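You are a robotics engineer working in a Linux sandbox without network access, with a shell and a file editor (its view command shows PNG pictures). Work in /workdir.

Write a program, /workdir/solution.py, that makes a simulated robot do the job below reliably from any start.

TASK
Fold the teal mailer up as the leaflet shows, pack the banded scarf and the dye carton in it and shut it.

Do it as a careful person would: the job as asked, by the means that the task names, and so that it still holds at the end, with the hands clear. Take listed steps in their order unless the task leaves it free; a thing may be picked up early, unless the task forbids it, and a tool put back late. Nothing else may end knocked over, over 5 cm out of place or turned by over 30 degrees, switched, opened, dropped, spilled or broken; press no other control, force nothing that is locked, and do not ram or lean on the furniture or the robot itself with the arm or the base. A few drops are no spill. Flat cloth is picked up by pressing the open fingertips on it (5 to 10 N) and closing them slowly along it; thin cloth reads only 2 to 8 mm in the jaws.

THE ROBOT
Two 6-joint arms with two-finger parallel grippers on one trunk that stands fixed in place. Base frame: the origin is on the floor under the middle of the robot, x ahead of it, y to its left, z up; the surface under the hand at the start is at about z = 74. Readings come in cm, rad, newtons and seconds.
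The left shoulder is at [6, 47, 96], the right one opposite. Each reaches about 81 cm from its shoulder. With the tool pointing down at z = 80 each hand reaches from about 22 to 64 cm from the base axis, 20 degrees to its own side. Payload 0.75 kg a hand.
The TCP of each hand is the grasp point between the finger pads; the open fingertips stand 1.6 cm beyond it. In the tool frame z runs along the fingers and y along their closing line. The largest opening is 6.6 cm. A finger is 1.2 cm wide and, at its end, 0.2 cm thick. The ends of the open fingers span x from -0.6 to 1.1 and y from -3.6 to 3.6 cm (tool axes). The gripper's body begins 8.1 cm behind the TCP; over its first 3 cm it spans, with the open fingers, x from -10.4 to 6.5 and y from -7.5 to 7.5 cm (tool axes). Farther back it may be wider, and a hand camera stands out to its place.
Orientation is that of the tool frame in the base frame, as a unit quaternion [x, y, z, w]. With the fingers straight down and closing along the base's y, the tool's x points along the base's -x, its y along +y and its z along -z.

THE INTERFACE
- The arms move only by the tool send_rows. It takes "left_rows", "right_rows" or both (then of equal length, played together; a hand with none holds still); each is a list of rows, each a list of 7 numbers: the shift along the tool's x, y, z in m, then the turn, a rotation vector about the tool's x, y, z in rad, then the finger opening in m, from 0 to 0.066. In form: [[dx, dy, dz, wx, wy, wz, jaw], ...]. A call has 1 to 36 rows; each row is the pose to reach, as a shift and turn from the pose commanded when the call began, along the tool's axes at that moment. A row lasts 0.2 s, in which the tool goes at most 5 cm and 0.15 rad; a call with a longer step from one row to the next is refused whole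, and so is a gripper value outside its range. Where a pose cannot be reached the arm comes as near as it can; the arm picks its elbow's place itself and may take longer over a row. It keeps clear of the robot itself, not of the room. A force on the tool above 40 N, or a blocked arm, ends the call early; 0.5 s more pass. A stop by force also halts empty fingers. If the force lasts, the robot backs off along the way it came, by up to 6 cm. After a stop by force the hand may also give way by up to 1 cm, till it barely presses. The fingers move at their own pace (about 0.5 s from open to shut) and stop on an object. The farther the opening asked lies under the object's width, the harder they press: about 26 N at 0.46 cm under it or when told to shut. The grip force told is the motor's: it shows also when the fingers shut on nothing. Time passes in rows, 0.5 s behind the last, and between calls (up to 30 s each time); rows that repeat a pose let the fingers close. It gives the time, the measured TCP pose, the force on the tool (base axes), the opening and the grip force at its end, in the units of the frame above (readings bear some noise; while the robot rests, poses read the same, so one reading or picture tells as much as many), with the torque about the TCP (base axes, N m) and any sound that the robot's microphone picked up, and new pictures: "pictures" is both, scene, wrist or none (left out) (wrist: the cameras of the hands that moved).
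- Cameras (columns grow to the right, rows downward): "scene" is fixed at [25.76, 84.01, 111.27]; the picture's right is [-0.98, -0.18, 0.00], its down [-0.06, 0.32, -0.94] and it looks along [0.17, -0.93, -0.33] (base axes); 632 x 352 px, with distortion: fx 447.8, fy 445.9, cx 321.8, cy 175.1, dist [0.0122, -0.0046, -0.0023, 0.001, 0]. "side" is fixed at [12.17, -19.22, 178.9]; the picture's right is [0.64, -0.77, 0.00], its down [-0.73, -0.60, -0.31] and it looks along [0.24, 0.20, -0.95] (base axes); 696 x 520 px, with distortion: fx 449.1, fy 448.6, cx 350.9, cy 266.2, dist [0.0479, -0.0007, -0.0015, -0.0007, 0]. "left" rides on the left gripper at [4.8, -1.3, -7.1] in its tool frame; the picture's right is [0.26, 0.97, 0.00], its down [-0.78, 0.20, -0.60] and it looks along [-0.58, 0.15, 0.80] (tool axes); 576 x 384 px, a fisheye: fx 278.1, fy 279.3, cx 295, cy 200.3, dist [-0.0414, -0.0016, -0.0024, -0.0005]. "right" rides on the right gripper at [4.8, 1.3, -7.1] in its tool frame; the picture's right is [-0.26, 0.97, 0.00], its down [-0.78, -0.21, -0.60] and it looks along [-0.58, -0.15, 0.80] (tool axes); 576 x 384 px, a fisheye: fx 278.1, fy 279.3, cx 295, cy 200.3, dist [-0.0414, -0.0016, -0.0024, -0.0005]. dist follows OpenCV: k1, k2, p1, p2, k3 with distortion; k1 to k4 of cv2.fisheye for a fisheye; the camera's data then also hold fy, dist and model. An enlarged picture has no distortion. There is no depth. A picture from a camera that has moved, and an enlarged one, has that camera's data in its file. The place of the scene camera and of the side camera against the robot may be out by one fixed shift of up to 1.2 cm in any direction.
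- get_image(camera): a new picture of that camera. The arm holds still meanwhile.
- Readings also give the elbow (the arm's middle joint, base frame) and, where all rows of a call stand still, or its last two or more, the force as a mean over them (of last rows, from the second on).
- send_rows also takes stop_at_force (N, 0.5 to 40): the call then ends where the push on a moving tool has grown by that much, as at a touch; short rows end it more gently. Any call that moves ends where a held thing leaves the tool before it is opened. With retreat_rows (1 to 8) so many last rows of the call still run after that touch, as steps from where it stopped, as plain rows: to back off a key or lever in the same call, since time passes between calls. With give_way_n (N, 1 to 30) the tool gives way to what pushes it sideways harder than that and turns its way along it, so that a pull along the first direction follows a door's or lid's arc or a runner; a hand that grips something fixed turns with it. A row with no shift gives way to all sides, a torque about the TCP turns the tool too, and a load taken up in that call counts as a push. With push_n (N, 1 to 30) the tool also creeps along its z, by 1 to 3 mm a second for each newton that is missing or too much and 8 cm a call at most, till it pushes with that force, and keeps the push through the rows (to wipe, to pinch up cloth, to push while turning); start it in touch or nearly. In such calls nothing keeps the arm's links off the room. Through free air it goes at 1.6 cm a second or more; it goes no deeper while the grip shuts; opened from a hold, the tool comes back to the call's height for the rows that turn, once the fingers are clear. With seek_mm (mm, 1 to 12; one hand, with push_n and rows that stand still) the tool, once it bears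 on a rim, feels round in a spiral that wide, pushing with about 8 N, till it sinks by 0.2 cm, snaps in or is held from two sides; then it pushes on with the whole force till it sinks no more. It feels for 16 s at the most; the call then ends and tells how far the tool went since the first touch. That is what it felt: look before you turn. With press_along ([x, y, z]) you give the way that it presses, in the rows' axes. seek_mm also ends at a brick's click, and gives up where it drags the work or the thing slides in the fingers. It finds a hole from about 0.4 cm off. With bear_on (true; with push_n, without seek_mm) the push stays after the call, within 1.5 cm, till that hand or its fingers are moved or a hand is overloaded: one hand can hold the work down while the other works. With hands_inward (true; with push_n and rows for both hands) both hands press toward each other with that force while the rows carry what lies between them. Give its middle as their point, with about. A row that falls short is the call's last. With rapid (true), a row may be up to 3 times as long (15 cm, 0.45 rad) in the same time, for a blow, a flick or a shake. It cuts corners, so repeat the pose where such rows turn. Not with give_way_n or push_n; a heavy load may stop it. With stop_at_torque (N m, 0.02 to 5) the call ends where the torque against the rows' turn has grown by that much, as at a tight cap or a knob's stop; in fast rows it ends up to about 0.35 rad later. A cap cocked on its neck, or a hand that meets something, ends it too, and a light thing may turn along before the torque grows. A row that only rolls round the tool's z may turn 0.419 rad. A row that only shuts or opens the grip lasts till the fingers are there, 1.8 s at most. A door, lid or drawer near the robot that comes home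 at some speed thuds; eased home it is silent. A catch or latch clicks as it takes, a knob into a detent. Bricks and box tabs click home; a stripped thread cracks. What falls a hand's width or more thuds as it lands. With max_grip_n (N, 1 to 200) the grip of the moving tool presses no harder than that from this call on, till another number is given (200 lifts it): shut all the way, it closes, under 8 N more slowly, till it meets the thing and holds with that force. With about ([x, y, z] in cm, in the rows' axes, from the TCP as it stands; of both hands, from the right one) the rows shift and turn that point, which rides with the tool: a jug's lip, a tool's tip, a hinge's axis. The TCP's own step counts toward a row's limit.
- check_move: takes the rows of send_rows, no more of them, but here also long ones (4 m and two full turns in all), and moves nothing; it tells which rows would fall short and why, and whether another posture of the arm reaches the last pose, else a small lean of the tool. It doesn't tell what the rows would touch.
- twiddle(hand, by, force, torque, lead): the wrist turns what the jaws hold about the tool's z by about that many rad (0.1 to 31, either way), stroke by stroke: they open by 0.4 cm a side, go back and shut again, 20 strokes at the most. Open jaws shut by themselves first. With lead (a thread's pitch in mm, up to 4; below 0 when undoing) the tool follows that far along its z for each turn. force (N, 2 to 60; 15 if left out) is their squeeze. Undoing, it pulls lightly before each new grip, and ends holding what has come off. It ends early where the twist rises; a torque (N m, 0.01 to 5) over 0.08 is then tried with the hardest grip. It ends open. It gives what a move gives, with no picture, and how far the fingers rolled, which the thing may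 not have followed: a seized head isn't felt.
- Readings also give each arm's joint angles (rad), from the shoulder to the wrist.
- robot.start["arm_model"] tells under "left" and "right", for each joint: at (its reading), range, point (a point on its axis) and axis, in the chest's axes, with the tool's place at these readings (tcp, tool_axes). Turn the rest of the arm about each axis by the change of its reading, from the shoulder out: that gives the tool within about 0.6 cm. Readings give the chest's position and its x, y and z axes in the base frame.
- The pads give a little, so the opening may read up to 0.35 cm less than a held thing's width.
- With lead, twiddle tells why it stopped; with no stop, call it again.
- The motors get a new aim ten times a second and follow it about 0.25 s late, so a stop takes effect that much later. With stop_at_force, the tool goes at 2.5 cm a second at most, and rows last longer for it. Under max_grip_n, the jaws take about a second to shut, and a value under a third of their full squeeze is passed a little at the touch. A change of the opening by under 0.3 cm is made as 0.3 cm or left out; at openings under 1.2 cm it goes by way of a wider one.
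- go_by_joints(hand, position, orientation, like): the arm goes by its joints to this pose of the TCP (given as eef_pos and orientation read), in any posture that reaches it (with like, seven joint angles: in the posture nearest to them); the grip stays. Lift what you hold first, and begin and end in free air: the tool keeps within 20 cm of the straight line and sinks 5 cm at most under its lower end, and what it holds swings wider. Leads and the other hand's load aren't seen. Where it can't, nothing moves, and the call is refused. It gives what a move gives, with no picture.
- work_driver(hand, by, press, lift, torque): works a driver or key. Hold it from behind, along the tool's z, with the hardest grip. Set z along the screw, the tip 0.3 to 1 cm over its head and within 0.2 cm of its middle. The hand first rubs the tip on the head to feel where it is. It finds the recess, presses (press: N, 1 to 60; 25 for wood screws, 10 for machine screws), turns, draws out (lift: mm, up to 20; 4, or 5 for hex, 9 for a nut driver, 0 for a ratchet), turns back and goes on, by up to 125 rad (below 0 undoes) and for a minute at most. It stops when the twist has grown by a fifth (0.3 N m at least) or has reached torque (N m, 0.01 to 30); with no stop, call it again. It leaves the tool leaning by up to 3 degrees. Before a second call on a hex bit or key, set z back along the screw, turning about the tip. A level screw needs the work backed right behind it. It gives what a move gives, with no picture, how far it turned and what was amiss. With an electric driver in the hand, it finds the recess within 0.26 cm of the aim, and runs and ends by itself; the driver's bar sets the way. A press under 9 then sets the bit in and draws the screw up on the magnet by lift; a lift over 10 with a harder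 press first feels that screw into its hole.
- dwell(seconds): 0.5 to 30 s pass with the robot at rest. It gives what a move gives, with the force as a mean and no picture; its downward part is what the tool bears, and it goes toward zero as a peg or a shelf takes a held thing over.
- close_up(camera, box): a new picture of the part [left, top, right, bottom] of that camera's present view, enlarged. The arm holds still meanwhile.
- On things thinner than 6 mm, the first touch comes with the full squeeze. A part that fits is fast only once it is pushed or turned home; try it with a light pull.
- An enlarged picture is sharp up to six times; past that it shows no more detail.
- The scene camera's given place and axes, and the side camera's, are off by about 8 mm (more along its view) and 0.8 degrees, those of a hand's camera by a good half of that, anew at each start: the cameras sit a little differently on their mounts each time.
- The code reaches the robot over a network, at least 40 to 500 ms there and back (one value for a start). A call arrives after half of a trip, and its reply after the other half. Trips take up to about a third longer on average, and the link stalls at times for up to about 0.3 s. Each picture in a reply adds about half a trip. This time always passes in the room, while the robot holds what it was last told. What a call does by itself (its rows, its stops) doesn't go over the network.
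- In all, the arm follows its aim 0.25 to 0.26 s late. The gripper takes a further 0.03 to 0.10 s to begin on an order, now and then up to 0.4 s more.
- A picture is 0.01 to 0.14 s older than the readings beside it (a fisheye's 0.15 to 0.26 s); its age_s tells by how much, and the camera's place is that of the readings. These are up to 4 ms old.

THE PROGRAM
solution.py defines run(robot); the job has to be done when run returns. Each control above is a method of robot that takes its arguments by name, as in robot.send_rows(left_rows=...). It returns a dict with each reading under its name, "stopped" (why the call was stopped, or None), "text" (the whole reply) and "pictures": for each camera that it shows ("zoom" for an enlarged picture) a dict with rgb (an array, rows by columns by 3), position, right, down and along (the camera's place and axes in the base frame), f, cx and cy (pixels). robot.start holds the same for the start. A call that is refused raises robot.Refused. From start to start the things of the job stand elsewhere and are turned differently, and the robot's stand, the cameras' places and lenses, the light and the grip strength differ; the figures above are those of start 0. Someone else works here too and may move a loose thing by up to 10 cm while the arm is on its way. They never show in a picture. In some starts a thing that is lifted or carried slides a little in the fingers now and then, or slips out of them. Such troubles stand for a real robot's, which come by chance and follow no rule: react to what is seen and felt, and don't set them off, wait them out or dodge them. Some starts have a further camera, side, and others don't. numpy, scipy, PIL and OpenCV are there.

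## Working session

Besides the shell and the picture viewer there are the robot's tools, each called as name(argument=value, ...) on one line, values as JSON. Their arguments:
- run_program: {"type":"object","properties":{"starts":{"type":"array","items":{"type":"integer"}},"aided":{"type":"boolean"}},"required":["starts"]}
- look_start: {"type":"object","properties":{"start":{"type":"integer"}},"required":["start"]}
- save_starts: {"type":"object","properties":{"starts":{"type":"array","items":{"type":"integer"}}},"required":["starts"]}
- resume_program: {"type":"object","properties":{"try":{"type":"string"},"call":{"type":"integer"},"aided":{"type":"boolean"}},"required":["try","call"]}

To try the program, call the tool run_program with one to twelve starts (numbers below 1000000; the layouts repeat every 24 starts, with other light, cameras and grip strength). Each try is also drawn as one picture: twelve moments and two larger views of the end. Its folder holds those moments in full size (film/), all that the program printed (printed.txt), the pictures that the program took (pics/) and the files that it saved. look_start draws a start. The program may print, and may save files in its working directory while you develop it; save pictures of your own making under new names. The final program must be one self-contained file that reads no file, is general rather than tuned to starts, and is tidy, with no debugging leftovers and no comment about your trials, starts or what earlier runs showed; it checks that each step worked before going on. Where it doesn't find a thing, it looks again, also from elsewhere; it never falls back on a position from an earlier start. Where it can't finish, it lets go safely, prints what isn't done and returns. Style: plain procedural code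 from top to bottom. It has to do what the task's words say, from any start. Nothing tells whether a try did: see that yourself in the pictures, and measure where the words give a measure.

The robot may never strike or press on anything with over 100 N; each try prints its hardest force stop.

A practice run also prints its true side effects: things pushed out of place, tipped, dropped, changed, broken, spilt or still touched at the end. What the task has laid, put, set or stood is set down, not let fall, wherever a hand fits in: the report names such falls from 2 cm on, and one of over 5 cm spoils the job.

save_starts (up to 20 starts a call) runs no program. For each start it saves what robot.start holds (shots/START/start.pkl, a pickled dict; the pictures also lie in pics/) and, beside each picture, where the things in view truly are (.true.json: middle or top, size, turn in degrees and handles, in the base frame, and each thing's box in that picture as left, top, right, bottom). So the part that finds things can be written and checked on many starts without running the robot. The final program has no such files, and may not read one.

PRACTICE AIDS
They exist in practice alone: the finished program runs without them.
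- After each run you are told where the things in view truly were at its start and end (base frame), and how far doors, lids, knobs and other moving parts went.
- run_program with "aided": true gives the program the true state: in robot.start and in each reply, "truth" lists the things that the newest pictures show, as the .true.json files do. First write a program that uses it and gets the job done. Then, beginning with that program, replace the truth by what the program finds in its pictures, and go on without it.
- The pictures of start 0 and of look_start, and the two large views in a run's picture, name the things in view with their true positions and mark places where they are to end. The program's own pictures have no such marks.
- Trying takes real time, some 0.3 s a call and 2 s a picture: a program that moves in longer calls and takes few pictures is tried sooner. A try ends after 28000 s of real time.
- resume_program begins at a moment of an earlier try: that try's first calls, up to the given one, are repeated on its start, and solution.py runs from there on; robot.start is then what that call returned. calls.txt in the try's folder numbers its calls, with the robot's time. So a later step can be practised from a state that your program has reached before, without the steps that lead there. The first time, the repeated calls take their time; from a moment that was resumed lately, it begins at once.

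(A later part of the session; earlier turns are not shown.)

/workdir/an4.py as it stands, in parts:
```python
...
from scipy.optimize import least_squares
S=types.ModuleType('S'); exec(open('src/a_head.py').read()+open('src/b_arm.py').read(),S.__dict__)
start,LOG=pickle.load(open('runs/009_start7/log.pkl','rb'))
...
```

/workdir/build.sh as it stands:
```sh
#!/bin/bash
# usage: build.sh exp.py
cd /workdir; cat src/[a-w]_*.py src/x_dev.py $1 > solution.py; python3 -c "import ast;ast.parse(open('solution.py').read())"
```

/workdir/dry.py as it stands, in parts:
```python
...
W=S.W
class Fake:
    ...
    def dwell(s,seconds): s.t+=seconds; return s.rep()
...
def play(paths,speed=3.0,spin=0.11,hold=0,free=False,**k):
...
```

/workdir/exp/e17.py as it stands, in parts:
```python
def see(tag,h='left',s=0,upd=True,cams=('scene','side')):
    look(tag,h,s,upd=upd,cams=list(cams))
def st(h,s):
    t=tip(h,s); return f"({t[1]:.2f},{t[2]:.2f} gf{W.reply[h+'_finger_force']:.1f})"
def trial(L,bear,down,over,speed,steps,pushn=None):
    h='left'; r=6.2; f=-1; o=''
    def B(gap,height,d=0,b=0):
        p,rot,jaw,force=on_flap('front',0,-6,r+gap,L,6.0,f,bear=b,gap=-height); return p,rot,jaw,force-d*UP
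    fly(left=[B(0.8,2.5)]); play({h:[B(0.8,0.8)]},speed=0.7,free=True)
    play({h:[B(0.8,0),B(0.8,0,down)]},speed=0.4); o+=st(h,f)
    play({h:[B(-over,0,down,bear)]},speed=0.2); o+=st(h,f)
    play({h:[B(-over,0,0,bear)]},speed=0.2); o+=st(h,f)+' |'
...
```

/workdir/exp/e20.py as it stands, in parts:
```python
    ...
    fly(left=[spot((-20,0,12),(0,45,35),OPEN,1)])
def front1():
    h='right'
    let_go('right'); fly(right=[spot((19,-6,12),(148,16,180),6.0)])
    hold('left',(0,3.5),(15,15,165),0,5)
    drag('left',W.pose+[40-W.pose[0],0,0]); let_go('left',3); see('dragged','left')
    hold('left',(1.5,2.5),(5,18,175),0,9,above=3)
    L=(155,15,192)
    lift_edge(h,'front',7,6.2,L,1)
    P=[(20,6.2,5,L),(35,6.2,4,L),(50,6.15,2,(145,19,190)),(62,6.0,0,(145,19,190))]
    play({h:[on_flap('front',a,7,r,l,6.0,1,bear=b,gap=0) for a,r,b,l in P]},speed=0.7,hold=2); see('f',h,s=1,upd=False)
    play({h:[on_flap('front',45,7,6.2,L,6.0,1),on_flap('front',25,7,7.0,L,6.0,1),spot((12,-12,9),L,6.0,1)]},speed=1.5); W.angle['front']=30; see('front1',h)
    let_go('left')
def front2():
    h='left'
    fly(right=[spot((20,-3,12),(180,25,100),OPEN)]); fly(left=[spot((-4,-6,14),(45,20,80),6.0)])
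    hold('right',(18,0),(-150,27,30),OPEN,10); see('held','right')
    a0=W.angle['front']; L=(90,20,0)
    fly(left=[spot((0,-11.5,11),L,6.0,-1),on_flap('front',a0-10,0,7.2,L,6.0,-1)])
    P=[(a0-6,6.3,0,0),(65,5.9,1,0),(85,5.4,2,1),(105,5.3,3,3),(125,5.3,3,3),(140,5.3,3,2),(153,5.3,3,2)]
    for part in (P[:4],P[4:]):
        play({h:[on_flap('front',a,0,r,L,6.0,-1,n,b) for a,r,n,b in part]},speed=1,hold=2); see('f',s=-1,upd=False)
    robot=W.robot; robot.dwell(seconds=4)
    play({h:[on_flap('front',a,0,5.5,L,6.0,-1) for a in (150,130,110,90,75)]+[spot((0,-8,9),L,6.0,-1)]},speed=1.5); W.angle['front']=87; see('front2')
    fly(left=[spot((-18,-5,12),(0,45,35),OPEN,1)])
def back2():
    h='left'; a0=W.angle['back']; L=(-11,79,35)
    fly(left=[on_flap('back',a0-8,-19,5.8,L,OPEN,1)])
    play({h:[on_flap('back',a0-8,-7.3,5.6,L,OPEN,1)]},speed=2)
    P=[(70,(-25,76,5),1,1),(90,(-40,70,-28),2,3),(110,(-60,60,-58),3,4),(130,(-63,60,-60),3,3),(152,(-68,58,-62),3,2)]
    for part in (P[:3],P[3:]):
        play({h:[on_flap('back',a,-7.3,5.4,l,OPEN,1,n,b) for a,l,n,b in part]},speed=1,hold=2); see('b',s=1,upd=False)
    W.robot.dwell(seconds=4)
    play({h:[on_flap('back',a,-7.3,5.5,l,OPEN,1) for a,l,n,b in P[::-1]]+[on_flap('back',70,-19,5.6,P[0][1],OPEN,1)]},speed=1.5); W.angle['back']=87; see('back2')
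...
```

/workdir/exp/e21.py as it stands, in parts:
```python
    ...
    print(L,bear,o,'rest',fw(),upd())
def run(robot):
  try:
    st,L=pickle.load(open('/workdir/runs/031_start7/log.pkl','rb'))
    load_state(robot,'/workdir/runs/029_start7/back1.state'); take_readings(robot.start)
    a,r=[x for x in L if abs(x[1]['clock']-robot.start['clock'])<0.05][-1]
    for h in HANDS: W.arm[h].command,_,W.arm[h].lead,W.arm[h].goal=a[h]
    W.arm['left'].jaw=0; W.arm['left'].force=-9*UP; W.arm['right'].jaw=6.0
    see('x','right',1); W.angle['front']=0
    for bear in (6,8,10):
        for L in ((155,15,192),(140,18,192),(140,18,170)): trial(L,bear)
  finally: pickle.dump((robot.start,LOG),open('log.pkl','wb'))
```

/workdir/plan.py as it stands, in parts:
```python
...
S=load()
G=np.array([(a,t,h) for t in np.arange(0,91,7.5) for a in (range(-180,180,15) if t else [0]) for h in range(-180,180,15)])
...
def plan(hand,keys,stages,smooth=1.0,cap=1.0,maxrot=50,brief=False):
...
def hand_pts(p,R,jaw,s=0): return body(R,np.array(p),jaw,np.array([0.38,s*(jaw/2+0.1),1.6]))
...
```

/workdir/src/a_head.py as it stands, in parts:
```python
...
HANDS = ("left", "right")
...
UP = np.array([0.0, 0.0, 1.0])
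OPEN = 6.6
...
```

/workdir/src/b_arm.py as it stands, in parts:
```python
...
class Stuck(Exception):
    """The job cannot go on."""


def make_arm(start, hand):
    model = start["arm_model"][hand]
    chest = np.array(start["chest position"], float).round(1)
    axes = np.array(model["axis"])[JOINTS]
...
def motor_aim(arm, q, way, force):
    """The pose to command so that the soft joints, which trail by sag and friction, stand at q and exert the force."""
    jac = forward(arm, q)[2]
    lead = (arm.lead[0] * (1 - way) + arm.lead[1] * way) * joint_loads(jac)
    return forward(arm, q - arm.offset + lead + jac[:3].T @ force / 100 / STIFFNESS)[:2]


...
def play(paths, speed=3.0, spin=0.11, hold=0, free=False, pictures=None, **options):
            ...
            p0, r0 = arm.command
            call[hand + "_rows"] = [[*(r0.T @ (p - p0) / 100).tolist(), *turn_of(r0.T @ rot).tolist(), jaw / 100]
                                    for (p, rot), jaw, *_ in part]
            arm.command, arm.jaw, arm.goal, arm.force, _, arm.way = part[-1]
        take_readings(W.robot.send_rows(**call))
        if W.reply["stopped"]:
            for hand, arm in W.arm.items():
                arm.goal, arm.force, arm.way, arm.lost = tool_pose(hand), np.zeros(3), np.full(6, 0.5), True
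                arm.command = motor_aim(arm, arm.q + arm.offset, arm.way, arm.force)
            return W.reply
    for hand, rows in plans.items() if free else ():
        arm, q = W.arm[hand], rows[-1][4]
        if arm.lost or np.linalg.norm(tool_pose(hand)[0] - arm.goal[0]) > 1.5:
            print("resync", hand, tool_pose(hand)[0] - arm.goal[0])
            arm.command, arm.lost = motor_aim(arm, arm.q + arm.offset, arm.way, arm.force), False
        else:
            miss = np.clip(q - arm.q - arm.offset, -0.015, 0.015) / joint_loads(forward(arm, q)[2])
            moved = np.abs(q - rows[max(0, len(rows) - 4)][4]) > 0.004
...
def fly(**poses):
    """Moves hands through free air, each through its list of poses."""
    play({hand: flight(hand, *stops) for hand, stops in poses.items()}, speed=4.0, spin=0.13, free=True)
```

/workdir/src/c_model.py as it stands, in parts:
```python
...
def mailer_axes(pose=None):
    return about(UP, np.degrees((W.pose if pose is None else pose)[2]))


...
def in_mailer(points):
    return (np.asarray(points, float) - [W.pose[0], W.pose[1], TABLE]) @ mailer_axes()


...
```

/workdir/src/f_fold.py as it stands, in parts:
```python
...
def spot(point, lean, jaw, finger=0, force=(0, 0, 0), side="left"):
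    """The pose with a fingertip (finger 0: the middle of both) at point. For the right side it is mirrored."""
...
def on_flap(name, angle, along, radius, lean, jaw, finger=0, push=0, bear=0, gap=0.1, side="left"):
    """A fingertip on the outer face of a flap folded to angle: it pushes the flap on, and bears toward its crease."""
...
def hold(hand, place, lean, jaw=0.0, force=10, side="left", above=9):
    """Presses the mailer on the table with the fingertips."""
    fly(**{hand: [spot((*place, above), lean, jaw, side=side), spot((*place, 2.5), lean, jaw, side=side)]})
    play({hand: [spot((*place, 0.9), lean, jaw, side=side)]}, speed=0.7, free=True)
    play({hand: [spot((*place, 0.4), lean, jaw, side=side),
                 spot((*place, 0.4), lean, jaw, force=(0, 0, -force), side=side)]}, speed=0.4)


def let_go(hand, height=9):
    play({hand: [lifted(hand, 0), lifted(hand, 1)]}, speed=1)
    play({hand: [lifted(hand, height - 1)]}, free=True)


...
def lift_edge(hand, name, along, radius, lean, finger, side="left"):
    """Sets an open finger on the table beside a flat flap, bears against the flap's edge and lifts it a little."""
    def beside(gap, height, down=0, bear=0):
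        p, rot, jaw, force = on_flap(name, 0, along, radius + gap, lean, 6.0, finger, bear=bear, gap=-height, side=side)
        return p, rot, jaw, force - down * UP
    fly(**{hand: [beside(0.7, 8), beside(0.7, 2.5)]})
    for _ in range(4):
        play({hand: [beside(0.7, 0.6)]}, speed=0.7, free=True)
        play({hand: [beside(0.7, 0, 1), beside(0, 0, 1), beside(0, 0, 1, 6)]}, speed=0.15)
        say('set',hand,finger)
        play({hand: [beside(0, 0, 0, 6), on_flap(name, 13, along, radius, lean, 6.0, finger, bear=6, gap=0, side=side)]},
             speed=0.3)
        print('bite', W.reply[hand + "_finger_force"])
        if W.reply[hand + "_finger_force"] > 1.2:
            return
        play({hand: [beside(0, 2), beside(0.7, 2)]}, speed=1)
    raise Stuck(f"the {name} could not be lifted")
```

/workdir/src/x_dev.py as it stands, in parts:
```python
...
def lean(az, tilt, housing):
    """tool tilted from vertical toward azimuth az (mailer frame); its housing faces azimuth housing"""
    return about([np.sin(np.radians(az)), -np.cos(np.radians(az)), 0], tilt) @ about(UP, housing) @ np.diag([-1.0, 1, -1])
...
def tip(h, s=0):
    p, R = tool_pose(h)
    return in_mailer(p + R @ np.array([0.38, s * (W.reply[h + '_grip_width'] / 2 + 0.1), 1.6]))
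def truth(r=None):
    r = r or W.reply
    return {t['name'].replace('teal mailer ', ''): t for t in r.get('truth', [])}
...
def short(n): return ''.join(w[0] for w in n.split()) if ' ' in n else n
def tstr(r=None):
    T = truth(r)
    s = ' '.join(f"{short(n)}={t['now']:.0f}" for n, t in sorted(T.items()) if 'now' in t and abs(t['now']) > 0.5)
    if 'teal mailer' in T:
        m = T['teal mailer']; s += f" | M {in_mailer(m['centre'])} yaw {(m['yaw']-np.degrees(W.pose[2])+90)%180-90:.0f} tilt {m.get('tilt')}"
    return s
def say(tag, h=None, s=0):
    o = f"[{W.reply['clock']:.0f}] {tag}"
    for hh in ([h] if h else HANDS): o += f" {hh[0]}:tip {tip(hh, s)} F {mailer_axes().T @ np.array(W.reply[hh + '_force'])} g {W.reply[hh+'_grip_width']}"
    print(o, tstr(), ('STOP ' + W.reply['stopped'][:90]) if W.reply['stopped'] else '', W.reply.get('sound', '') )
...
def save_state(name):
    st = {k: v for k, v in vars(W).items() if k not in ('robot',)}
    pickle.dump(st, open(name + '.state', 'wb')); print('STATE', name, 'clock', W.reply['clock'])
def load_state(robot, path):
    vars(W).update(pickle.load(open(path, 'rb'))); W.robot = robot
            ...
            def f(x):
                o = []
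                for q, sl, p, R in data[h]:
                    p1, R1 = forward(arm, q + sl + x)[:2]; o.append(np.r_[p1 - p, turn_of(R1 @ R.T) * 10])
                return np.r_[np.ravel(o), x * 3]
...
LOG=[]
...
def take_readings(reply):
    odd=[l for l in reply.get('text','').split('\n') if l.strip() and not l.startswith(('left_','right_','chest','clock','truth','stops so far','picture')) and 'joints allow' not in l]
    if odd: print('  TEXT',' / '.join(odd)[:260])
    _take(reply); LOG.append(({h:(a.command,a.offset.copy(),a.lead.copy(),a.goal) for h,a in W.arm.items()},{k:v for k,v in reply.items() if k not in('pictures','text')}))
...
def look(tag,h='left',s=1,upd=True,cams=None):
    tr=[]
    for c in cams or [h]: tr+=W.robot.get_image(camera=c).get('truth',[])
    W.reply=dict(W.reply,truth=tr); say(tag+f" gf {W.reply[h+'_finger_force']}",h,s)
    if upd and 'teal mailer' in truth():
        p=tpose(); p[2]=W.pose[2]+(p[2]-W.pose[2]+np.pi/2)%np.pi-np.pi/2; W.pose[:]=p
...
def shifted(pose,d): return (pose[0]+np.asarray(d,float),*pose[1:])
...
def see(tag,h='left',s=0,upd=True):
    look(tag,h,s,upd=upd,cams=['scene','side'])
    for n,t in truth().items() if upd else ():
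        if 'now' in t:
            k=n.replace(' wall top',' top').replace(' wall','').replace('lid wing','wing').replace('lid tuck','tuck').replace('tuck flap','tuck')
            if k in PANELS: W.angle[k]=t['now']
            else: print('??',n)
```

```bash
cd /workdir && cat >> plan.py <<'E'
def H(hand,tag,ps,keys,ST,jaw=0,cap=2.0,z=0.3):
  print(tag)
  for p in ps:
    for lo,hi in ((45,135),(-45,45),(-135,-45),(135,181)):
      plan(hand,[dict(p=np.array([*p,z]),jaw=jaw,both=True,angle=a,cons=lambda R,G:(G[:,1]<50)&(G[:,2]>=lo)&(G[:,2]<hi),other=o) for a,o in keys],ST,smooth=100,cap=cap,brief=True)
E
cat > p2.py <<'E'
from plan import *
ST=[(34.5,10,-90),(34.5,20.5,-90)]
H('right','front ear holder',((6.5,-4.5),),[({'back':45},hand_pts((-14,-8,0),S.lean(0,9,90),6,1))],ST)
H('right','front page holder',((6.5,0),(5,0),(5,-2)),[({'back':45,'front':75},hand_pts((-7,-7,5.4),S.lean(15,52,90),6.6,1))],ST)
E
time python3 p2.py
```

```text
front ear holder
         p [ 6.5 -4.5  0.3] lean(-180.0, 22.5, 45.0) slack 3.3 rail/bench q456 [21 33 89] [ 12  51 104]
         p [ 6.5 -4.5  0.3] lean(-180.0, 22.5, -15.0) slack 2.7 rail/bench q456 [ 21  32 149] [ 12  50 164]
         p [ 6.5 -4.5  0.3] lean(-180.0, 22.5, -135.0) slack 3.6 housing/bench q456 [ 20  33 -89] [ 12  52 -75]
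         p [ 6.5 -4.5  0.3] lean(-180.0, 22.5, 135.0) slack 3.9 rail/bench q456 [20 33  0] [12 52 15]
front page holder
         p [6.5 0.  0.3] lean(-180.0, 30.0, 60.0) slack 0.8 cam/rfe q456 [36 30 55] [21 45 78]
         p [6.5 0.  0.3] lean(150.0, 22.5, -45.0) slack 1.0 rail/front q456 [  -1   30 -164] [  -3   52 -158]
         p [6.5 0.  0.3] lean(-180.0, 30.0, -90.0) slack 2.0 housing/rfe q456 [  36   29 -154] [  21   44 -131]
         p [6.5 0.  0.3] lean(-180.0, 30.0, 150.0) slack 1.4 cam/rfe q456 [ 35  30 -33] [ 20  46 -11]
         p [5.  0.  0.3] lean(-180.0, 37.5, 75.0) slack 0.4 housing/rw q456 [55 26 22] [31 37 54]
         p [5.  0.  0.3] lean(-180.0, 37.5, -30.0) slack 0.7 housing/rfe q456 [ 57  26 126] [ 32  35 159]
         p [5.  0.  0.3] lean(165.0, 30.0, -90.0) slack 1.3 housing/rfe q456 [  22   22 -140] [   8   41 -121]
         p [5.  0.  0.3] lean(-180.0, 37.5, 150.0) slack 1.0 rail/rfe q456 [ 54  26 -51] [ 30  37 -19]
         p [ 5.  -2.   0.3] lean(-180.0, 30.0, 45.0) slack -0.0 rail/rfe q456 [35 29 74] [19 45 97]
         p [ 5.  -2.   0.3] lean(-165.0, 37.5, -30.0) slack 1.4 housing/rfe q456 [ 54  36 131] [ 37  47 158]
         p [ 5.  -2.   0.3] lean(-180.0, 30.0, -90.0) slack 1.0 rail/rfe q456 [  34   28 -150] [  19   44 -127]
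         p [ 5.  -2.   0.3] lean(-165.0, 45.0, 150.0) slack 0.3 rail/rt q456 [ 69  38 -63] [ 50  43 -34]
real	0m0.989s
user	0m1.214s
sys	0m0.090s
```

```bash
cd /workdir && python3 - <<'E'
s=open('exp/e20.py').read()
a=s.index('def front1'); b=s.index('def back2')
s=s[:a]+'''def front1():
    h='left'; n='left front ear'
    let_go('right',3)
    fly(left=[spot((-16,-6,12),(0,5,90),6.0,1)])
    hold('right',(6.5,-4.5),(180,24,140),0,10,above=3)
    L=(0,5,90)
    lift_edge(h,n,-8.3,5.17,L,1)
    play({h:[on_flap(n,a,-8.3,5.17,L,6.0,1,bear=b,gap=0) for a,b in ((22,5),(38,4))]},speed=0.5)
    play({h:[on_flap(n,38,-8.3,5.5,L,6.0,1,gap=0),on_flap(n,30,-8.3,6.5,L,6.0,1,gap=0)]},speed=1); W.angle[n]=12; see('ear')
    L=(-5,56,90)
    let_go('right',3)
    fly(left=[spot((-17,-8.3,4),(0,20,90),OPEN,1),spot((-16,-9,1.7),L,OPEN,1)])
    hold('right',(6.5,0),(180,30,150),0,10,above=3)
    play({h:[spot((-15.2,-9.3,0.6),L,OPEN,1)]},free=True,speed=0.6)
    play({h:[spot((-15.2,-9.3,0.12),L,OPEN,1,(0,0,-1)),spot((-12,-10,0.12),L,OPEN,1,(0,0,-1)),spot((-9.6,-10.4,0.2),L,OPEN,1)]},speed=0.7); see('under',s=1,upd=False)
    P=[(10,-8,5.0,(-3,56,100)),(25,-7.3,5.3,(3,55,100)),(45,-7,5.4,(10,53,90)),(65,-7,5.4,(15,52,90)),(85,-7,5.4,(18,52,80))]
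    play({h:[on_flap('front',a,x,r,l,OPEN,1) for a,x,r,l in P]},speed=1.2,hold=3); see('up',s=1,upd=False)
    play({h:[on_flap('front',60,-7,5.6,P[3][3],OPEN,1),on_flap('front',35,-7,5.6,P[2][3],OPEN,1),on_flap('front',30,-17,5.8,P[1][3],OPEN,1)]},speed=1.5); W.angle['front']=40; see('front1')
    fly(left=[spot((-18,-6,12),(30,35,60),OPEN,1)])
    let_go('right')
def front2():
    h='left'
    hold('right',(18,0),(-150,27,30),OPEN,10); see('held','right')
    a0=W.angle['front']; L=(90,12,0)
    fly(left=[spot((-3,-11.5,11),L,6.0,-1),on_flap('front',a0-2,0,7.2,L,6.0,-1,gap=1)])
    P=[(a0-2,6.3,0,0,12),(65,5.9,1,0,15),(85,5.4,2,1,20),(105,5.3,3,3,20),(125,5.3,3,3,20),(140,5.3,3,2,20),(153,5.3,3,2,20)]
    for part in (P[:4],P[4:]):
        play({h:[on_flap('front',a,0,r,(90,t,0),6.0,-1,n,b) for a,r,n,b,t in part]},speed=1,hold=2); see('f',s=-1,upd=False)
    W.robot.dwell(seconds=4); see('f',s=-1,upd=False); L=(90,20,0)
    play({h:[on_flap('front',a,0,5.5,L,6.0,-1) for a in (150,130,110,90,75)]+[spot((0,-8,9),L,6.0,-1)]},speed=1.5); W.angle['front']=87; see('front2')
    fly(left=[spot((-18,-5,12),(0,45,35),OPEN,1)])
'''+s[b:]
open('exp/e22.py','w').write(s)
E
./build.sh exp/e22.py; python3 dry.py;  python3 dry.py 34.5 20.5 -90
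```

```text
front1:645 lift_edge:496 :: l cam/bench 2.4
front1:645 lift_edge:497 :: l cam/bench 2.4
front1:645 lift_edge:499 :: l cam/bench 2.5
bite 3
front1:650 :: l cam/bench 1.8
front1:652 :: l cam/bench 1.6
front1:653 :: l cam/bench 0.9
front1:655 :: l cam/bench 0.0, l rail/bench 2.3
front1:656 :: l cam/bench 0.0, l rail/bench 1.1, l f+/bench 2.3
front1:657 :: l rail/bench 2.1, l cam/bench 0.8, l q5 12.9
front2:663 :: l f-/bench 2.2
back2:672 :: l rail/table 0.6
back2:673 :: l rail/table 0.5
time 101
front1:645 lift_edge:496 :: l cam/bench 2.1
front1:645 lift_edge:497 :: l cam/bench 2.1
front1:645 lift_edge:499 :: l cam/bench 2.1
bite 3
front1:646 :: l cam/bench 2.2
front1:650 :: l cam/bench 2.0
front1:652 :: l cam/bench 1.7
front1:653 :: l cam/bench 0.6
front1:655 :: l cam/bench 0.0, l rail/bench 2.3
front1:656 :: l cam/bench 0.0, l rail/bench 1.8
front1:657 :: l cam/bench 0.6
front2:663 :: l f-/bench 1.0
front2:666 :: l f-/bench 1.6
back2:672 :: l rail/table 0.6
back2:673 :: l rail/table 0.5
time 102
```

```bash
cd /workdir && python3 - <<'E'
s=open('exp/e22.py').read()
s=s.replace("L=(-5,56,90)","L=(-12,57,80)").replace("spot((-9.6,-10.4,0.2),L","spot((-9.6,-10.1,0.2),L").replace("spot((-12,-10,0.12)","spot((-12,-9.7,0.12)")
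s=s.replace("P=[(10,-8,5.0,(-3,56,100)),(25,-7.3,5.3,(3,55,100)),(45,-7,5.4,(10,53,90)),(65,-7,5.4,(15,52,90)),(85,-7,5.4,(18,52,80))]","P=[(10,-8.3,4.7,(-12,59,85)),(25,-7.6,4.9,(-12,65,88)),(45,-7.3,5.1,(-8,70,92)),(65,-7.3,5.2,(-2,70,95)),(88,-7.3,5.2,(5,65,95))]")
s=s.replace("on_flap('front',60,-7,5.6,P[3][3],OPEN,1),on_flap('front',35,-7,5.6,P[2][3],OPEN,1),on_flap('front',30,-17,5.8,P[1][3],OPEN,1)","on_flap('front',65,-7.3,5.2,P[3][3],OPEN,1),on_flap('front',37,-7.6,5.0,P[1][3],OPEN,1),on_flap('front',35,-17,5.0,P[1][3],OPEN,1)")
s=s.replace("fly(left=[spot((-18,-6,12),(30,35,60),OPEN,1)])","fly(left=[spot((-18,-6,12),(-12,50,80),OPEN,1),spot((-14,-8,13),(0,12,60),OPEN,1)])")
s=s.replace("    L=(0,5,90)\n    lift_edge(h,n,-8.3","    L=(0,5,90)\n    lift_edge(h,n,-8.0").replace("on_flap(n,a,-8.3","on_flap(n,a,-8.0").replace("on_flap(n,38,-8.3","on_flap(n,38,-8.0").replace("on_flap(n,30,-8.3","on_flap(n,30,-8.0")
open('exp/e22.py','w').write(s)
E
./build.sh exp/e22.py; python3 dry.py;  python3 dry.py 36.5 20.5 -90
```

```text
bite 3
front1:650 :: l cam/bench 2.4
front1:652 :: l cam/bench 2.1
front1:653 :: l cam/bench 1.7
front1:655 :: l cam/bench 1.9
front1:656 :: l cam/bench 1.8
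front2:663 :: l f-/bench 2.2
back2:672 :: l rail/table 0.6
back2:673 :: l rail/table 0.5
time 102
bite 3
front1:651 hold:469 right UNREACHABLE
time 32Traceback (most recent call last):
  File "solution.py", line 682, in run
    front1(); save_state('front1'); front2(); save_state('front2'); back2(); save_state('back2')
    ~~~~~~^^
  File "solution.py", line 651, in front1
    hold('right',(6.5,0),(180,30,150),0,10,above=3)
    ~~~~^^^^^^^^^^^^^^^^^^^^^^^^^^^^^^^^^^^^^^^^^^^
  File "solution.py", line 469, in hold
    play({hand: [spot((*place, 0.9), lean, jaw, side=side)]}, speed=0.7, free=True)
    ~~~~^^^^^^^^^^^^^^^^^^^^^^^^^^^^^^^^^^^^^^^^^^^^^^^^^^^^^^^^^^^^^^^^^^^^^^^^^^^
  File "/workdir/dry.py", line 23, in play
    try: plans[h]=S.motor_rows(W.arm[h],S.densify(W.arm[h],p,speed,spin))
                  ~~~~~~~~~~~~^^^^^^^^^^^^^^^^^^^^^^^^^^^^^^^^^^^^^^^^^^^
  File "solution.py", line 167, in motor_rows
    raise Stuck("a pose is out of the arm's reach")
S.Stuck: a pose is out of the arm's reach
```

resume_program(try="029_start7", call=37, aided=true)

```text
start 7: the program ran to its end; ended at 174 s after 64 calls; force stops 3, the hardest at 40 N; side effects: order box right roll is still touched; picture: runs/036_start7/film.png
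truly, at the start (base frame, cm): teal mailer middle [35.8, 9.8, 74.1], turned -86.0 degrees; banded scarf middle [40.0, -25.9, 75.8], turned 88.0 degrees; teal mailer inside top [36.2, 9.9, 74.3], turned -86.0 degrees; dye carton middle [49.9, -26.9, 75.8], turned 79.0 degrees; teal mailer left outer wall middle [34.9, 22.3, 74.1], turned to -0.0 degrees (shut 90.0, open 0.0); teal mailer left back ear middle [43.6, 21.9, 74.1], turned to 0.0 degrees (shut 90.0, open 0.0); teal mailer back wall middle [44.6, 10.5, 74.1], turned to -0.0 degrees (shut 90.0, open 0.0); teal mailer left wall top middle [34.6, 25.8, 74.1], turned to 0.0 degrees (shut 90.0, open 0.0); teal mailer left front ear middle [26.3, 20.6, 74.1], turned to -0.0 degrees (shut 90.0, open 0.0); teal mailer front wall middle [27.1, 9.2, 74.1], turned to 0.0 degrees (shut 90.0, open 0.0); teal mailer left inner wall middle [34.4, 29.2, 74.1], turned to 0.0 degrees (shut 90.0, open 0.0); teal mailer left lid wing middle [52.5, 21.6, 74.1], turned to 0.0 degrees (shut 90.0, open 0.0); teal mailer lid middle [53.2, 11.1, 74.1], turned to -0.0 degrees (shut 90.0, open 0.0); goods board middle [45.0, -26.4, 74.4], turned 84.0 degrees; teal mailer right back ear middle [45.3, -1.0, 74.1], turned to 0.0 degrees (shut 90.0, open 0.0); teal mailer right outer wall middle [36.7, -2.6, 74.1], turned to -0.0 degrees (shut 90.0, open 0.0)
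truly, at the end (base frame, cm): teal mailer middle [29.6, 5.3, 74.2], turned -63.0 degrees; banded scarf middle [40.0, -25.9, 75.8], turned 88.0 degrees; teal mailer inside top [30.0, 5.5, 74.3], turned -63.0 degrees; dye carton middle [49.9, -26.9, 75.8], turned 79.0 degrees; teal mailer right wall top middle [36.9, -8.9, 74.2], turned to 0.3 degrees (shut 90.0, open 0.0); teal mailer right inner wall middle [38.4, -12.0, 74.2], turned to 0.2 degrees (shut 90.0, open 0.0); teal mailer right outer wall middle [35.3, -5.8, 74.2], turned to 0.1 degrees (shut 90.0, open 0.0); teal mailer right back ear middle [42.2, -1.2, 75.7], turned to 1.0 degrees (shut 90.0, open 0.0); teal mailer left lid wing middle [38.9, 21.8, 80.2], turned to 1.3 degrees (shut 90.0, open 0.0); teal mailer right front ear middle [27.1, -8.9, 74.3], turned to 1.3 degrees (shut 90.0, open 0.0); teal mailer right lid wing middle [48.5, 3.1, 80.2], turned to -0.0 degrees (shut 90.0, open 0.0); teal mailer left back ear middle [31.5, 19.1, 76.1], turned to 12.0 degrees (shut 90.0, open 0.0); teal mailer back wall middle [37.1, 9.1, 75.8], turned to 30.4 degrees (shut 90.0, open 0.0); goods board middle [45.0, -26.4, 74.4], turned 84.0 degrees; teal mailer front wall middle [21.8, 1.3, 74.2], turned to 1.0 degrees (shut 90.0, open 0.0); teal mailer tuck flap middle [50.0, 15.7, 84.4], turned to -0.0 degrees (shut 90.0, open 0.0)
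truly, parts that move: teal mailer left outer wall turns from 90 (shut) to 0 (open) degrees: -0 at the start, -0.3 to 0.4 on the way, -0 at the end; teal mailer left back ear turns from 90 (shut) to 0 (open) degrees: 0 at the start, 0 to 12.3 on the way, 12 at the end; teal mailer back wall turns from 90 (shut) to 0 (open) degrees: -0 at the start, -0 to 44.7 on the way, 30.4 at the end; teal mailer left wall top turns from 90 (shut) to 0 (open) degrees: 0 at the start, 0 to 0 on the way, 0 at the end; teal mailer left front ear turns from 90 (shut) to 0 (open) degrees: -0 at the start, -0 to 12.8 on the way, 12.1 at the end; teal mailer front wall turns from 90 (shut) to 0 (open) degrees: 0 at the start, 0 to 4.7 on the way, 1 at the end; teal mailer left inner wall turns from 90 (shut) to 0 (open) degrees: 0 at the start, 0 to 0 on the way, 0 at the end; teal mailer left lid wing turns from 90 (shut) to 0 (open) degrees: 0 at the start, -0.8 to 1.3 on the way, 1.3 at the end
3 -8.5 ] g 6.6 bw=20 fw=1 lfe=12 rbe=2 rfe=1 row=3 rwt=1 | M [-0.28  0.32  0.1 ] yaw 1 tilt 0  
resync left [0.08 0.06 0.23]
resync right [ 0.05 -0.27 -0.57]
STATE front1 clock 125.7
[135] held gf 0.7 r:tip [17.91  0.09  0.56] F [ 2.21 -3.5  24.7 ] g 6.57 fw=1 lfe=12 rbe=2 rfe=1 | M [0.01 0.1  0.2 ] yaw 0 tilt 0  
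  TEXT left hand out of reach, approached as far as the arm can: row 13 (row 13: the arm would meet the robot's body; short by 0.4 cm and 0.0 rad)
resync left [0.12 0.95 2.96]
  TEXT left hand out of reach, approached as far as the arm can: row 1 (row 1: the arm would meet the robot's body; short by 1.5 cm and 0.035 rad)
[140] f gf 0.1 l:tip [ -0.91 -12.59   1.79] F [-8.19 -2.87  3.6 ] g 5.98 bw=20 fw=1 lfe=12 rbe=2 rfe=1 | M [0.  0.  0.2] yaw -0 tilt 0  
  TEXT left hand out of reach, approached as far as the arm can: row 1 (row 1: the arm would meet the robot's body; short by 0.8 cm and 0.0 rad)
[141] f gf 0.1 l:tip [ -0.83 -12.57   1.83] F [-7.83 -2.2   3.4 ] g 5.98 bw=20 fw=1 lfe=12 rbe=2 rfe=1 | M [0.  0.  0.2] yaw -0 tilt 0  
[141] f gf 0.1 l:tip [ -0.83 -12.57   1.83] F [-7.83 -2.2   3.4 ] g 5.98 bw=20 fw=1 lfe=12 rbe=2 rfe=1 | M [0.  0.  0.2] yaw -0 tilt 0  
  TEXT left hand out of reach, approached as far as the arm can: row 8 (row 8: the arm would meet the robot's body; short by 1.2 cm and 0.017 rad)
[149] front2 gf 0.1 l:tip [ -0.65 -13.76   7.24] F [ 9.64  3.34 -5.1 ] g 5.98 bw=20 fw=1 lfe=12 rbe=2 rfe=1 | M [0.  0.  0.2] yaw -0 tilt 0  
  TEXT left hand out of reach, approached as far as the arm can: row 1 (row 1: the arm would meet the robot's body; short by 2.1 cm and 0.105 rad)
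resync left [ -5.08 -17.73  -5.91]
STATE front2 clock 150.7
  TEXT stopped in row 13 (left hand): the force on the tool passed its limit at 40 N (the readings are from after the stop); the commanded pose is now the measured one
  TEXT stopped in row 6 (left hand): the force on the tool passed its limit at 40 N (the readings are from after the stop); the commanded pose is now the measured one
[161] b gf 0.1 l:tip [-8.31  3.33  3.68] F [ -4.59 -11.35   4.  ] g 6.57 bw=39 lbe=12 llw=1 rbe=1 rfe=2 row=3 rwt=1 | M [ 3.37 -5.11  0.9 ] yaw 16 tilt 4  
[163] b gf 0.1 l:tip [-8.26  0.81  1.78] F [-0.2   1.22  3.2 ] g 6.57 bw=38 lbe=12 llw=1 rbe=1 rfe=1 | M [ 4.21 -7.09  0.2 ] yaw 22 tilt 0  
[174] back2 gf 0.1 l:tip [-20.31   4.86   6.72] F [ 1.45  8.71 -8.5 ] g 6.57 bw=30 fw=1 lbe=12 llw=1 rbe=1 rfe=1 | M [ 4.41 -7.1   0.2 ] yaw 22 tilt 0  
STATE back2 clock 173.7
```

```bash
cd /workdir && head -12 runs/036_start7/printed.txt | cut -c1-230; ls runs/036_start7/pics | grep png | head -12
```

```text
[93] set l:tip [-14.19  -8.06  -0.03] F [-13.59  -3.39   6.  ] g 6.14 bw=44 lbe=12 rfe=1 row=1 | M [0.  0.  0.1] yaw -0 tilt 0  
bite 4.5
[98] ear gf 0.1 l:tip [-11.44  -8.08   3.64] F [ 8.23  5.4  -4.7 ] g 5.98 bw=44 lbe=12 lfe=10 rfe=1 row=1 | M [0.  0.  0.1] yaw -0 tilt 0  
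  TEXT stopped in row 6 (left hand): the force on the tool passed its limit at 40 N (the readings are from after the stop); the commanded pose is now the measured one
[112] under gf 0.0 l:tip [-14.08  -9.4    0.05] F [ 2.51  0.01 -0.1 ] g 6.54 bw=44 lfe=10 rfe=1 row=1 | M [0.  0.  0.1] yaw -0 tilt 0 STOP stopped in row 6 (left hand): the force on the tool passed its limit at 40 N (the readings 
[116] up gf 0.3 l:tip [-7.66 -6.54  4.92] F [  0.82   4.25 -13.3 ] g 6.6 bw=9 fw=5 lbe=12 lfe=13 rbe=15 rfe=13 row=16 rwt=1 | M [0.27 0.98 2.8 ] yaw -2 tilt 16  
[120] front1 gf 0.1 l:tip [-15.67  -9.56   5.78] F [ 2.48  4.93 -8.5 ] g 6.6 bw=20 fw=1 lfe=12 rbe=2 rfe=1 row=3 rwt=1 | M [-0.28  0.32  0.1 ] yaw 1 tilt 0  
resync left [0.08 0.06 0.23]
resync right [ 0.05 -0.27 -0.57]
STATE front1 clock 125.7
[135] held gf 0.7 r:tip [17.91  0.09  0.56] F [ 2.21 -3.5  24.7 ] g 6.57 fw=1 lfe=12 rbe=2 rfe=1 | M [0.01 0.1  0.2 ] yaw 0 tilt 0  
  TEXT left hand out of reach, approached as far as the arm can: row 13 (row 13: the arm would meet the robot's body; short by 0.4 cm and 0.0 rad)
067_scene.png
068_side.png
079_scene.png
080_side.png
082_scene.png
083_side.png
085_scene.png
086_side.png
094_scene.png
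095_side.png
098_scene.png
099_side.png
```

```bash
cd /workdir && python3 - <<'E'
s=open('exp/e22.py').read()
s=s.replace("spot((-15.2,-9.3,0.6),L,OPEN,1)]},free=True","spot((-15.2,-9.3,0.5),L,OPEN,1)]},free=True")
s=s.replace("spot((-15.2,-9.3,0.12),L,OPEN,1,(0,0,-1)),spot((-12,-9.7,0.12),L,OPEN,1,(0,0,-1)),spot((-9.6,-10.1,0.2),L,OPEN,1)","spot((-13.5,-9.5,0.42),L,OPEN,1),spot((-9.6,-10.1,0.45),L,OPEN,1)")
s=s.replace("(10,-8.3,4.7,","(11,-8.3,4.7,")
s=s.replace("def run(robot):\n  try:","def run(robot):\n  try:").replace("  finally:","  except Blocked: see('BLOCKED'); import traceback; print([f'{f.name}:{f.lineno}' for f in traceback.extract_tb(__import__('sys').exc_info()[2])])\n  finally:")
open('exp/e22.py','w').write(s)
s=open('src/b_arm.py').read()
s=s.replace('''    """The job cannot go on."""
''','''    """The job cannot go on."""


class Blocked(Exception):
    """A move was cut short."""
''')
s=s.replace("""arm.command = motor_aim(arm, arm.q + arm.offset, arm.way, arm.force)
            return W.reply""","""arm.command = motor_aim(arm, arm.q + arm.offset, arm.way, arm.force)
            raise Blocked(W.reply["stopped"])""")
open('src/b_arm.py','w').write(s)
s=open('src/f_fold.py').read()
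s=s.replace("        say('set',hand,finger)\n","")
open('src/f_fold.py','w').write(s)
E
./build.sh exp/e22.py
```

```text
(no output)
```

resume_program(try="029_start7", call=37, aided=true)

```text
start 7: the program ran to its end; ended at 180 s after 64 calls; force stops 0; side effects: order box right inner is still touched; picture: runs/037_start7/film.png
truly, at the start (base frame, cm): teal mailer middle [35.8, 9.8, 74.1], turned -86.0 degrees; banded scarf middle [40.0, -25.9, 75.8], turned 88.0 degrees; teal mailer inside top [36.2, 9.9, 74.3], turned -86.0 degrees; dye carton middle [49.9, -26.9, 75.8], turned 79.0 degrees; teal mailer left outer wall middle [34.9, 22.3, 74.1], turned to -0.0 degrees (shut 90.0, open 0.0); teal mailer left back ear middle [43.6, 21.9, 74.1], turned to 0.0 degrees (shut 90.0, open 0.0); teal mailer back wall middle [44.6, 10.5, 74.1], turned to -0.0 degrees (shut 90.0, open 0.0); teal mailer left wall top middle [34.6, 25.8, 74.1], turned to 0.0 degrees (shut 90.0, open 0.0); teal mailer left front ear middle [26.3, 20.6, 74.1], turned to -0.0 degrees (shut 90.0, open 0.0); teal mailer front wall middle [27.1, 9.2, 74.1], turned to 0.0 degrees (shut 90.0, open 0.0); teal mailer left inner wall middle [34.4, 29.2, 74.1], turned to 0.0 degrees (shut 90.0, open 0.0); teal mailer left lid wing middle [52.5, 21.6, 74.1], turned to 0.0 degrees (shut 90.0, open 0.0); teal mailer lid middle [53.2, 11.1, 74.1], turned to -0.0 degrees (shut 90.0, open 0.0); goods board middle [45.0, -26.4, 74.4], turned 84.0 degrees; teal mailer right back ear middle [45.3, -1.0, 74.1], turned to 0.0 degrees (shut 90.0, open 0.0); teal mailer right outer wall middle [36.7, -2.6, 74.1], turned to -0.0 degrees (shut 90.0, open 0.0)
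truly, at the end (base frame, cm): teal mailer middle [35.1, 10.0, 74.2], turned -83.0 degrees; banded scarf middle [40.0, -25.9, 75.8], turned 88.0 degrees; teal mailer inside top [35.5, 10.0, 74.3], turned -83.0 degrees; dye carton middle [49.9, -26.9, 75.8], turned 79.0 degrees; teal mailer right inner wall middle [37.6, -9.3, 74.1], turned to 0.7 degrees (shut 90.0, open 0.0); teal mailer right wall top middle [37.2, -5.9, 74.1], turned to -0.7 degrees (shut 90.0, open 0.0); teal mailer right outer wall middle [36.7, -2.4, 74.2], turned to -0.0 degrees (shut 90.0, open 0.0); teal mailer right back ear middle [42.7, -0.6, 77.1], turned to -0.9 degrees (shut 90.0, open 0.0); teal mailer left back ear middle [39.8, 22.2, 77.1], turned to -1.7 degrees (shut 90.0, open 0.0); teal mailer left inner wall middle [32.6, 29.2, 74.3], turned to 0.7 degrees (shut 90.0, open 0.0); teal mailer left lid wing middle [41.2, 21.4, 85.8], turned to -0.8 degrees (shut 90.0, open 0.0); teal mailer left wall top middle [33.1, 25.8, 74.2], turned to 1.0 degrees (shut 90.0, open 0.0); teal mailer right front ear middle [28.5, -2.4, 75.9], turned to -1.4 degrees (shut 90.0, open 0.0); teal mailer left outer wall middle [33.5, 22.4, 74.2], turned to 0.0 degrees (shut 90.0, open 0.0); teal mailer right lid wing middle [43.9, 0.5, 85.8], turned to -0.0 degrees (shut 90.0, open 0.0); goods board middle [45.0, -26.4, 74.4], turned 84.0 degrees
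truly, parts that move: teal mailer left outer wall turns from 90 (shut) to 0 (open) degrees: -0 at the start, -2.5 to 0.2 on the way, 0 at the end; teal mailer left back ear turns from 90 (shut) to 0 (open) degrees: 0 at the start, -16 to 12.3 on the way, -1.7 at the end; teal mailer back wall turns from 90 (shut) to 0 (open) degrees: -0 at the start, -0 to 143.2 on the way, 143.2 at the end; teal mailer left wall top turns from 90 (shut) to 0 (open) degrees: 0 at the start, 0 to 1.4 on the way, 1 at the end; teal mailer left front ear turns from 90 (shut) to 0 (open) degrees: -0 at the start, -0 to 28.6 on the way, 13.1 at the end; teal mailer front wall turns from 90 (shut) to 0 (open) degrees: 0 at the start, 0 to 73.8 on the way, 36.9 at the end; teal mailer left inner wall turns from 90 (shut) to 0 (open) degrees: 0 at the start, 0 to 0.7 on the way, 0.7 at the end; teal mailer left lid wing turns from 90 (shut) to 0 (open) degrees: 0 at the start, -0.8 to 0 on the way, -0.8 at the end
bite 4.6
[98] ear gf 0.1 l:tip [-11.52  -7.98   3.58] F [ 8.62  5.27 -5.  ] g 5.98 bw=44 lbe=12 lfe=10 rfe=1 row=1 | M [0.  0.  0.1] yaw -0 tilt 0  
[113] under gf 0.2 l:tip [ -9.79 -10.09   0.21] F [-6.42 -4.03  5.3 ] g 6.6 bw=44 fw=1 lfe=29 rfe=1 row=1 | M [ 0.1  -0.01  0.1 ] yaw -0 tilt 0  
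[117] up gf 0.2 l:tip [-7.68 -6.94  4.63] F [ -0.66   1.95 -15.7 ] g 6.6 bw=41 fw=74 lbe=12 lfe=21 rbe=1 rfe=-4 row=4 | M [0.23 0.38 0.8 ] yaw -0 tilt 4  
[120] front1 gf 0.0 l:tip [-15.48  -9.55   5.87] F [ 1.27  4.92 -9.2 ] g 6.6 bw=41 fw=37 lfe=13 rfe=-1 row=1 | M [0.23 0.38 0.1 ] yaw -0 tilt 0  
STATE front1 clock 126.3
[136] held gf 1.4 r:tip [17.99  0.33  0.56] F [-0.33  4.13 28.1 ] g 6.6 fw=37 lfe=13 rfe=-1 | M [-0.09  0.11  0.2 ] yaw 0 tilt 0  
[143] f gf 0.0 l:tip [-0.36 -4.4   4.38] F [-10.89  -4.11   2.  ] g 5.98 bw=41 fw=37 lbe=12 lfe=13 rfe=-1 | M [0.  0.  0.2] yaw 0 tilt 0  
[145] f gf 0.0 l:tip [-0.42 -1.46  1.62] F [-8.46 -5.37  3.4 ] g 5.98 bw=41 fw=37 lbe=12 lfe=13 rfe=-1 | M [0.  0.  0.2] yaw 0 tilt 0  
[145] f gf 0.0 l:tip [-0.42 -1.46  1.62] F [-8.46 -5.37  3.4 ] g 5.98 bw=41 fw=37 lbe=12 lfe=13 rfe=-1 | M [0.  0.  0.2] yaw 0 tilt 0  
[154] front2 gf 0.1 l:tip [-0.03 -5.12 10.11] F [-0.89  0.16 -7.2 ] g 5.98 bw=41 fw=37 lbe=12 lfe=13 rfe=-1 | M [0.  0.  0.2] yaw 0 tilt 0  
STATE front2 clock 158.2
[166] b gf 0.6 l:tip [-7.79  3.76  4.03] F [-3.85 -6.87  5.6 ] g 6.6 bw=109 lbe=12 lfe=13 llw=-1 low=-2 lwt=1 rfe=-1 riw=1 row=1 rwt=-1 | M [-0.14 -0.69  0.3 ] yaw 2 tilt 1  
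[169] b gf 0.0 l:tip [-7.91  1.85  2.45] F [-1.99 12.65 14.3 ] g 6.57 bw=140 lbe=-6 lfe=13 liw=1 llw=-1 lwt=1 rbe=-6 riw=1 rwt=-1 | M [-0.17 -1.09  0.1 ] yaw 3 tilt 0  
[179] back2 gf 0.1 l:tip [-20.03   4.56   6.68] F [ 0.24  3.79 -8.1 ] g 6.6 lbe=-2 liw=1 llw=-1 lwt=1 rbe=-1 rfe=-1 riw=1 rwt=-1 | M [-0.18 -1.29  0.2 ] yaw 3 tilt 0  
STATE back2 clock 179.1
```

```bash
cd /workdir && python3 - <<'E'
s=open('src/x_dev.py').read()
a=s.index('def tstr'); b=s.index('def say')
s=s[:a]+'''def key_of(n): return n.replace(' wall top',' top').replace(' wall','').replace('lid wing','wing').replace('tuck flap','tuck')
def tangles(r=None):
    T={key_of(n):t for n,t in truth(r).items() if 'now' in t}; A={k:t['now'] for k,t in T.items()}
    def ang(k,sg):
        d=mailer_axes().T@np.array(T[k]['axis'])*(1 if k.startswith('left') else -1); return np.degrees(np.arctan2(d[2]*sg,d[1]))
    for s in HANDS:
        if s+' front ear' in T: A.setdefault('front',ang(s+' front ear',-1))
        if s+' back ear' in T: A.setdefault('back',ang(s+' back ear',1))
    for s in HANDS:
        if s+' wing' in T and 'back' in A: A.setdefault('lid',(ang(s+' wing',1)-A['back']+90)%360-90)
    return A
def tstr(r=None):
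    T = truth(r)
    s = ' '.join(f"{short(n)}={v:.0f}" for n, v in sorted(tangles(r).items()) if abs(v) > 1.5)
    if 'teal mailer' in T:
        m = T['teal mailer']; s += f" | M {in_mailer(m['centre'])[:2].round(1)} yaw {(m['yaw']-np.degrees(W.pose[2])+90)%180-90:.0f}"+(f" tilt {m['tilt']}" if m.get('tilt') else '')
    return s
'''+s[b:]
a=s.index('def see')
s=s[:a]+'''def see(tag,h='left',s=0,upd=True,cams=('scene','side')):
    look(tag,h,s,upd=upd,cams=cams)
    if upd: W.angle.update(tangles())
def guarded(robot,state,*steps):
    import traceback,sys
    try:
        load_state(robot,state); take_readings(robot.start)
        for f in steps: f(); save_state(f.__name__)
    except (Blocked,Stuck) as e: print('ERR',str(e)[:100],[f'{f.name}:{f.lineno}' for f in traceback.extract_tb(sys.exc_info()[2])]); see('end')
    finally: pickle.dump((robot.start,LOG),open('log.pkl','wb'))
'''
s=s.replace("""o += f" {hh[0]}:tip {tip(hh, s)} F {mailer_axes().T @ np.array(W.reply[hh + '_force'])} g {W.reply[hh+'_grip_width']}\"""","""o += f" {hh[0]}:tip {tip(hh, s).round(1)} F {(mailer_axes().T @ np.array(W.reply[hh + '_force'])).round()} g {W.reply[hh+'_grip_width']}\"""")
s=s.replace("print('STATE', name, 'clock', W.reply['clock'])","print('STATE', name, 'clock', W.reply['clock'])")
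open('src/x_dev.py','w').write(s)
s=open('exp/e22.py').read()
a=s.index('def front2'); b=s.index('def back2')
s=s[:a]+'''def at_edge(a,X,tilt,depth,push=0,bear=0,gap=0.1):
    p,R,j,f=on_flap('front',a,X,6.2,(90,tilt,0),6.0,-1,push,bear,gap)
    return p+depth*R[:,2],R,j,f
def front2():
    h='left'; X=-2.6
    hold('right',(18,0),(-150,27,30),OPEN,10); see('held','right')
    a0=W.angle['front']
    p=at_edge(a0,X,14,1.3); p=(p[0]-mailer_axes()[:,1]*0.9,*p[1:])
    fly(left=[shifted(p,5*UP),p])
    play({h:[at_edge(a,X,t,1.3,1) for a,t in ((a0,14),(55,17),(70,20))]},speed=0.8); see('f',s=-1,upd=False)
    P=[(85,5.0,2,0),(105,5.0,2,1),(125,5.1,3,2),(140,5.2,3,1),(150,5.2,3,1)]
    for part in (P[:2],P[2:]):
        play({h:[on_flap('front',a,X,r,(90,20,0),6.0,-1,n,b) for a,r,n,b in part]},speed=0.8,hold=2); see('f',s=-1,upd=False)
    W.robot.dwell(seconds=3); see('f',s=-1,upd=False); L=(90,20,0)
    play({h:[on_flap('front',a,X,5.3,L,6.0,-1) for a in (145,130,110,90,75)]+[spot((X,-8,9),L,6.0,-1)]},speed=1.5); W.angle['front']=87; see('front2')
    fly(left=[spot((-18,-5,12),(0,45,35),OPEN,1)])
'''+s[b:s.index('def run')]+'''def run(robot): guarded(robot,'/workdir/runs/037_start7/front1.state',front2,back2)
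'''
s=s.replace("P=[(70,(-25,76,5),1,1),(90,(-40,70,-28),2,3),(110,(-60,60,-58),3,4),(130,(-63,60,-60),3,3),(152,(-68,58,-62),3,2)]","P=[(70,(-25,76,5),1,0),(90,(-40,70,-28),1,1),(110,(-60,60,-58),2,2),(130,(-63,60,-60),2,2),(150,(-68,58,-62),3,1)]")
open('exp/e22.py','w').write(s)
E
./build.sh exp/e22.py; python3 dry.py; grep " 126.3 s" runs/037_start7/calls.txt
```

```text
guarded:635 front2:684 :: l rail/bench 1.8
guarded:635 front2:685 :: l rail/bench 1.9
guarded:635 back2:694 :: l rail/table 0.3
guarded:635 back2:695 :: l rail/table 0.2
guarded:635 back2:698 :: l rail/table 0.8
time 49
70 126.3 s send_rows
```

```bash
cd /workdir && python3 - <<'E'
s=open('exp/e22.py').read()
s=s.replace("at_edge(a0,X,14,1.3)","at_edge(a0,X,9,1.3)").replace("((a0,14),(55,17)","((a0,9),(55,15)")
s=s.replace("h='left'; a0=W.angle['back']; L=(-11,79,35)","h='left'; a0=W.angle['back']; L=(-10,68,48)")
open('exp/e22.py','w').write(s)
E
./build.sh exp/e22.py; python3 dry.py
```

```text
guarded:635 front2:684 :: l rail/bench 2.5
time 49
```

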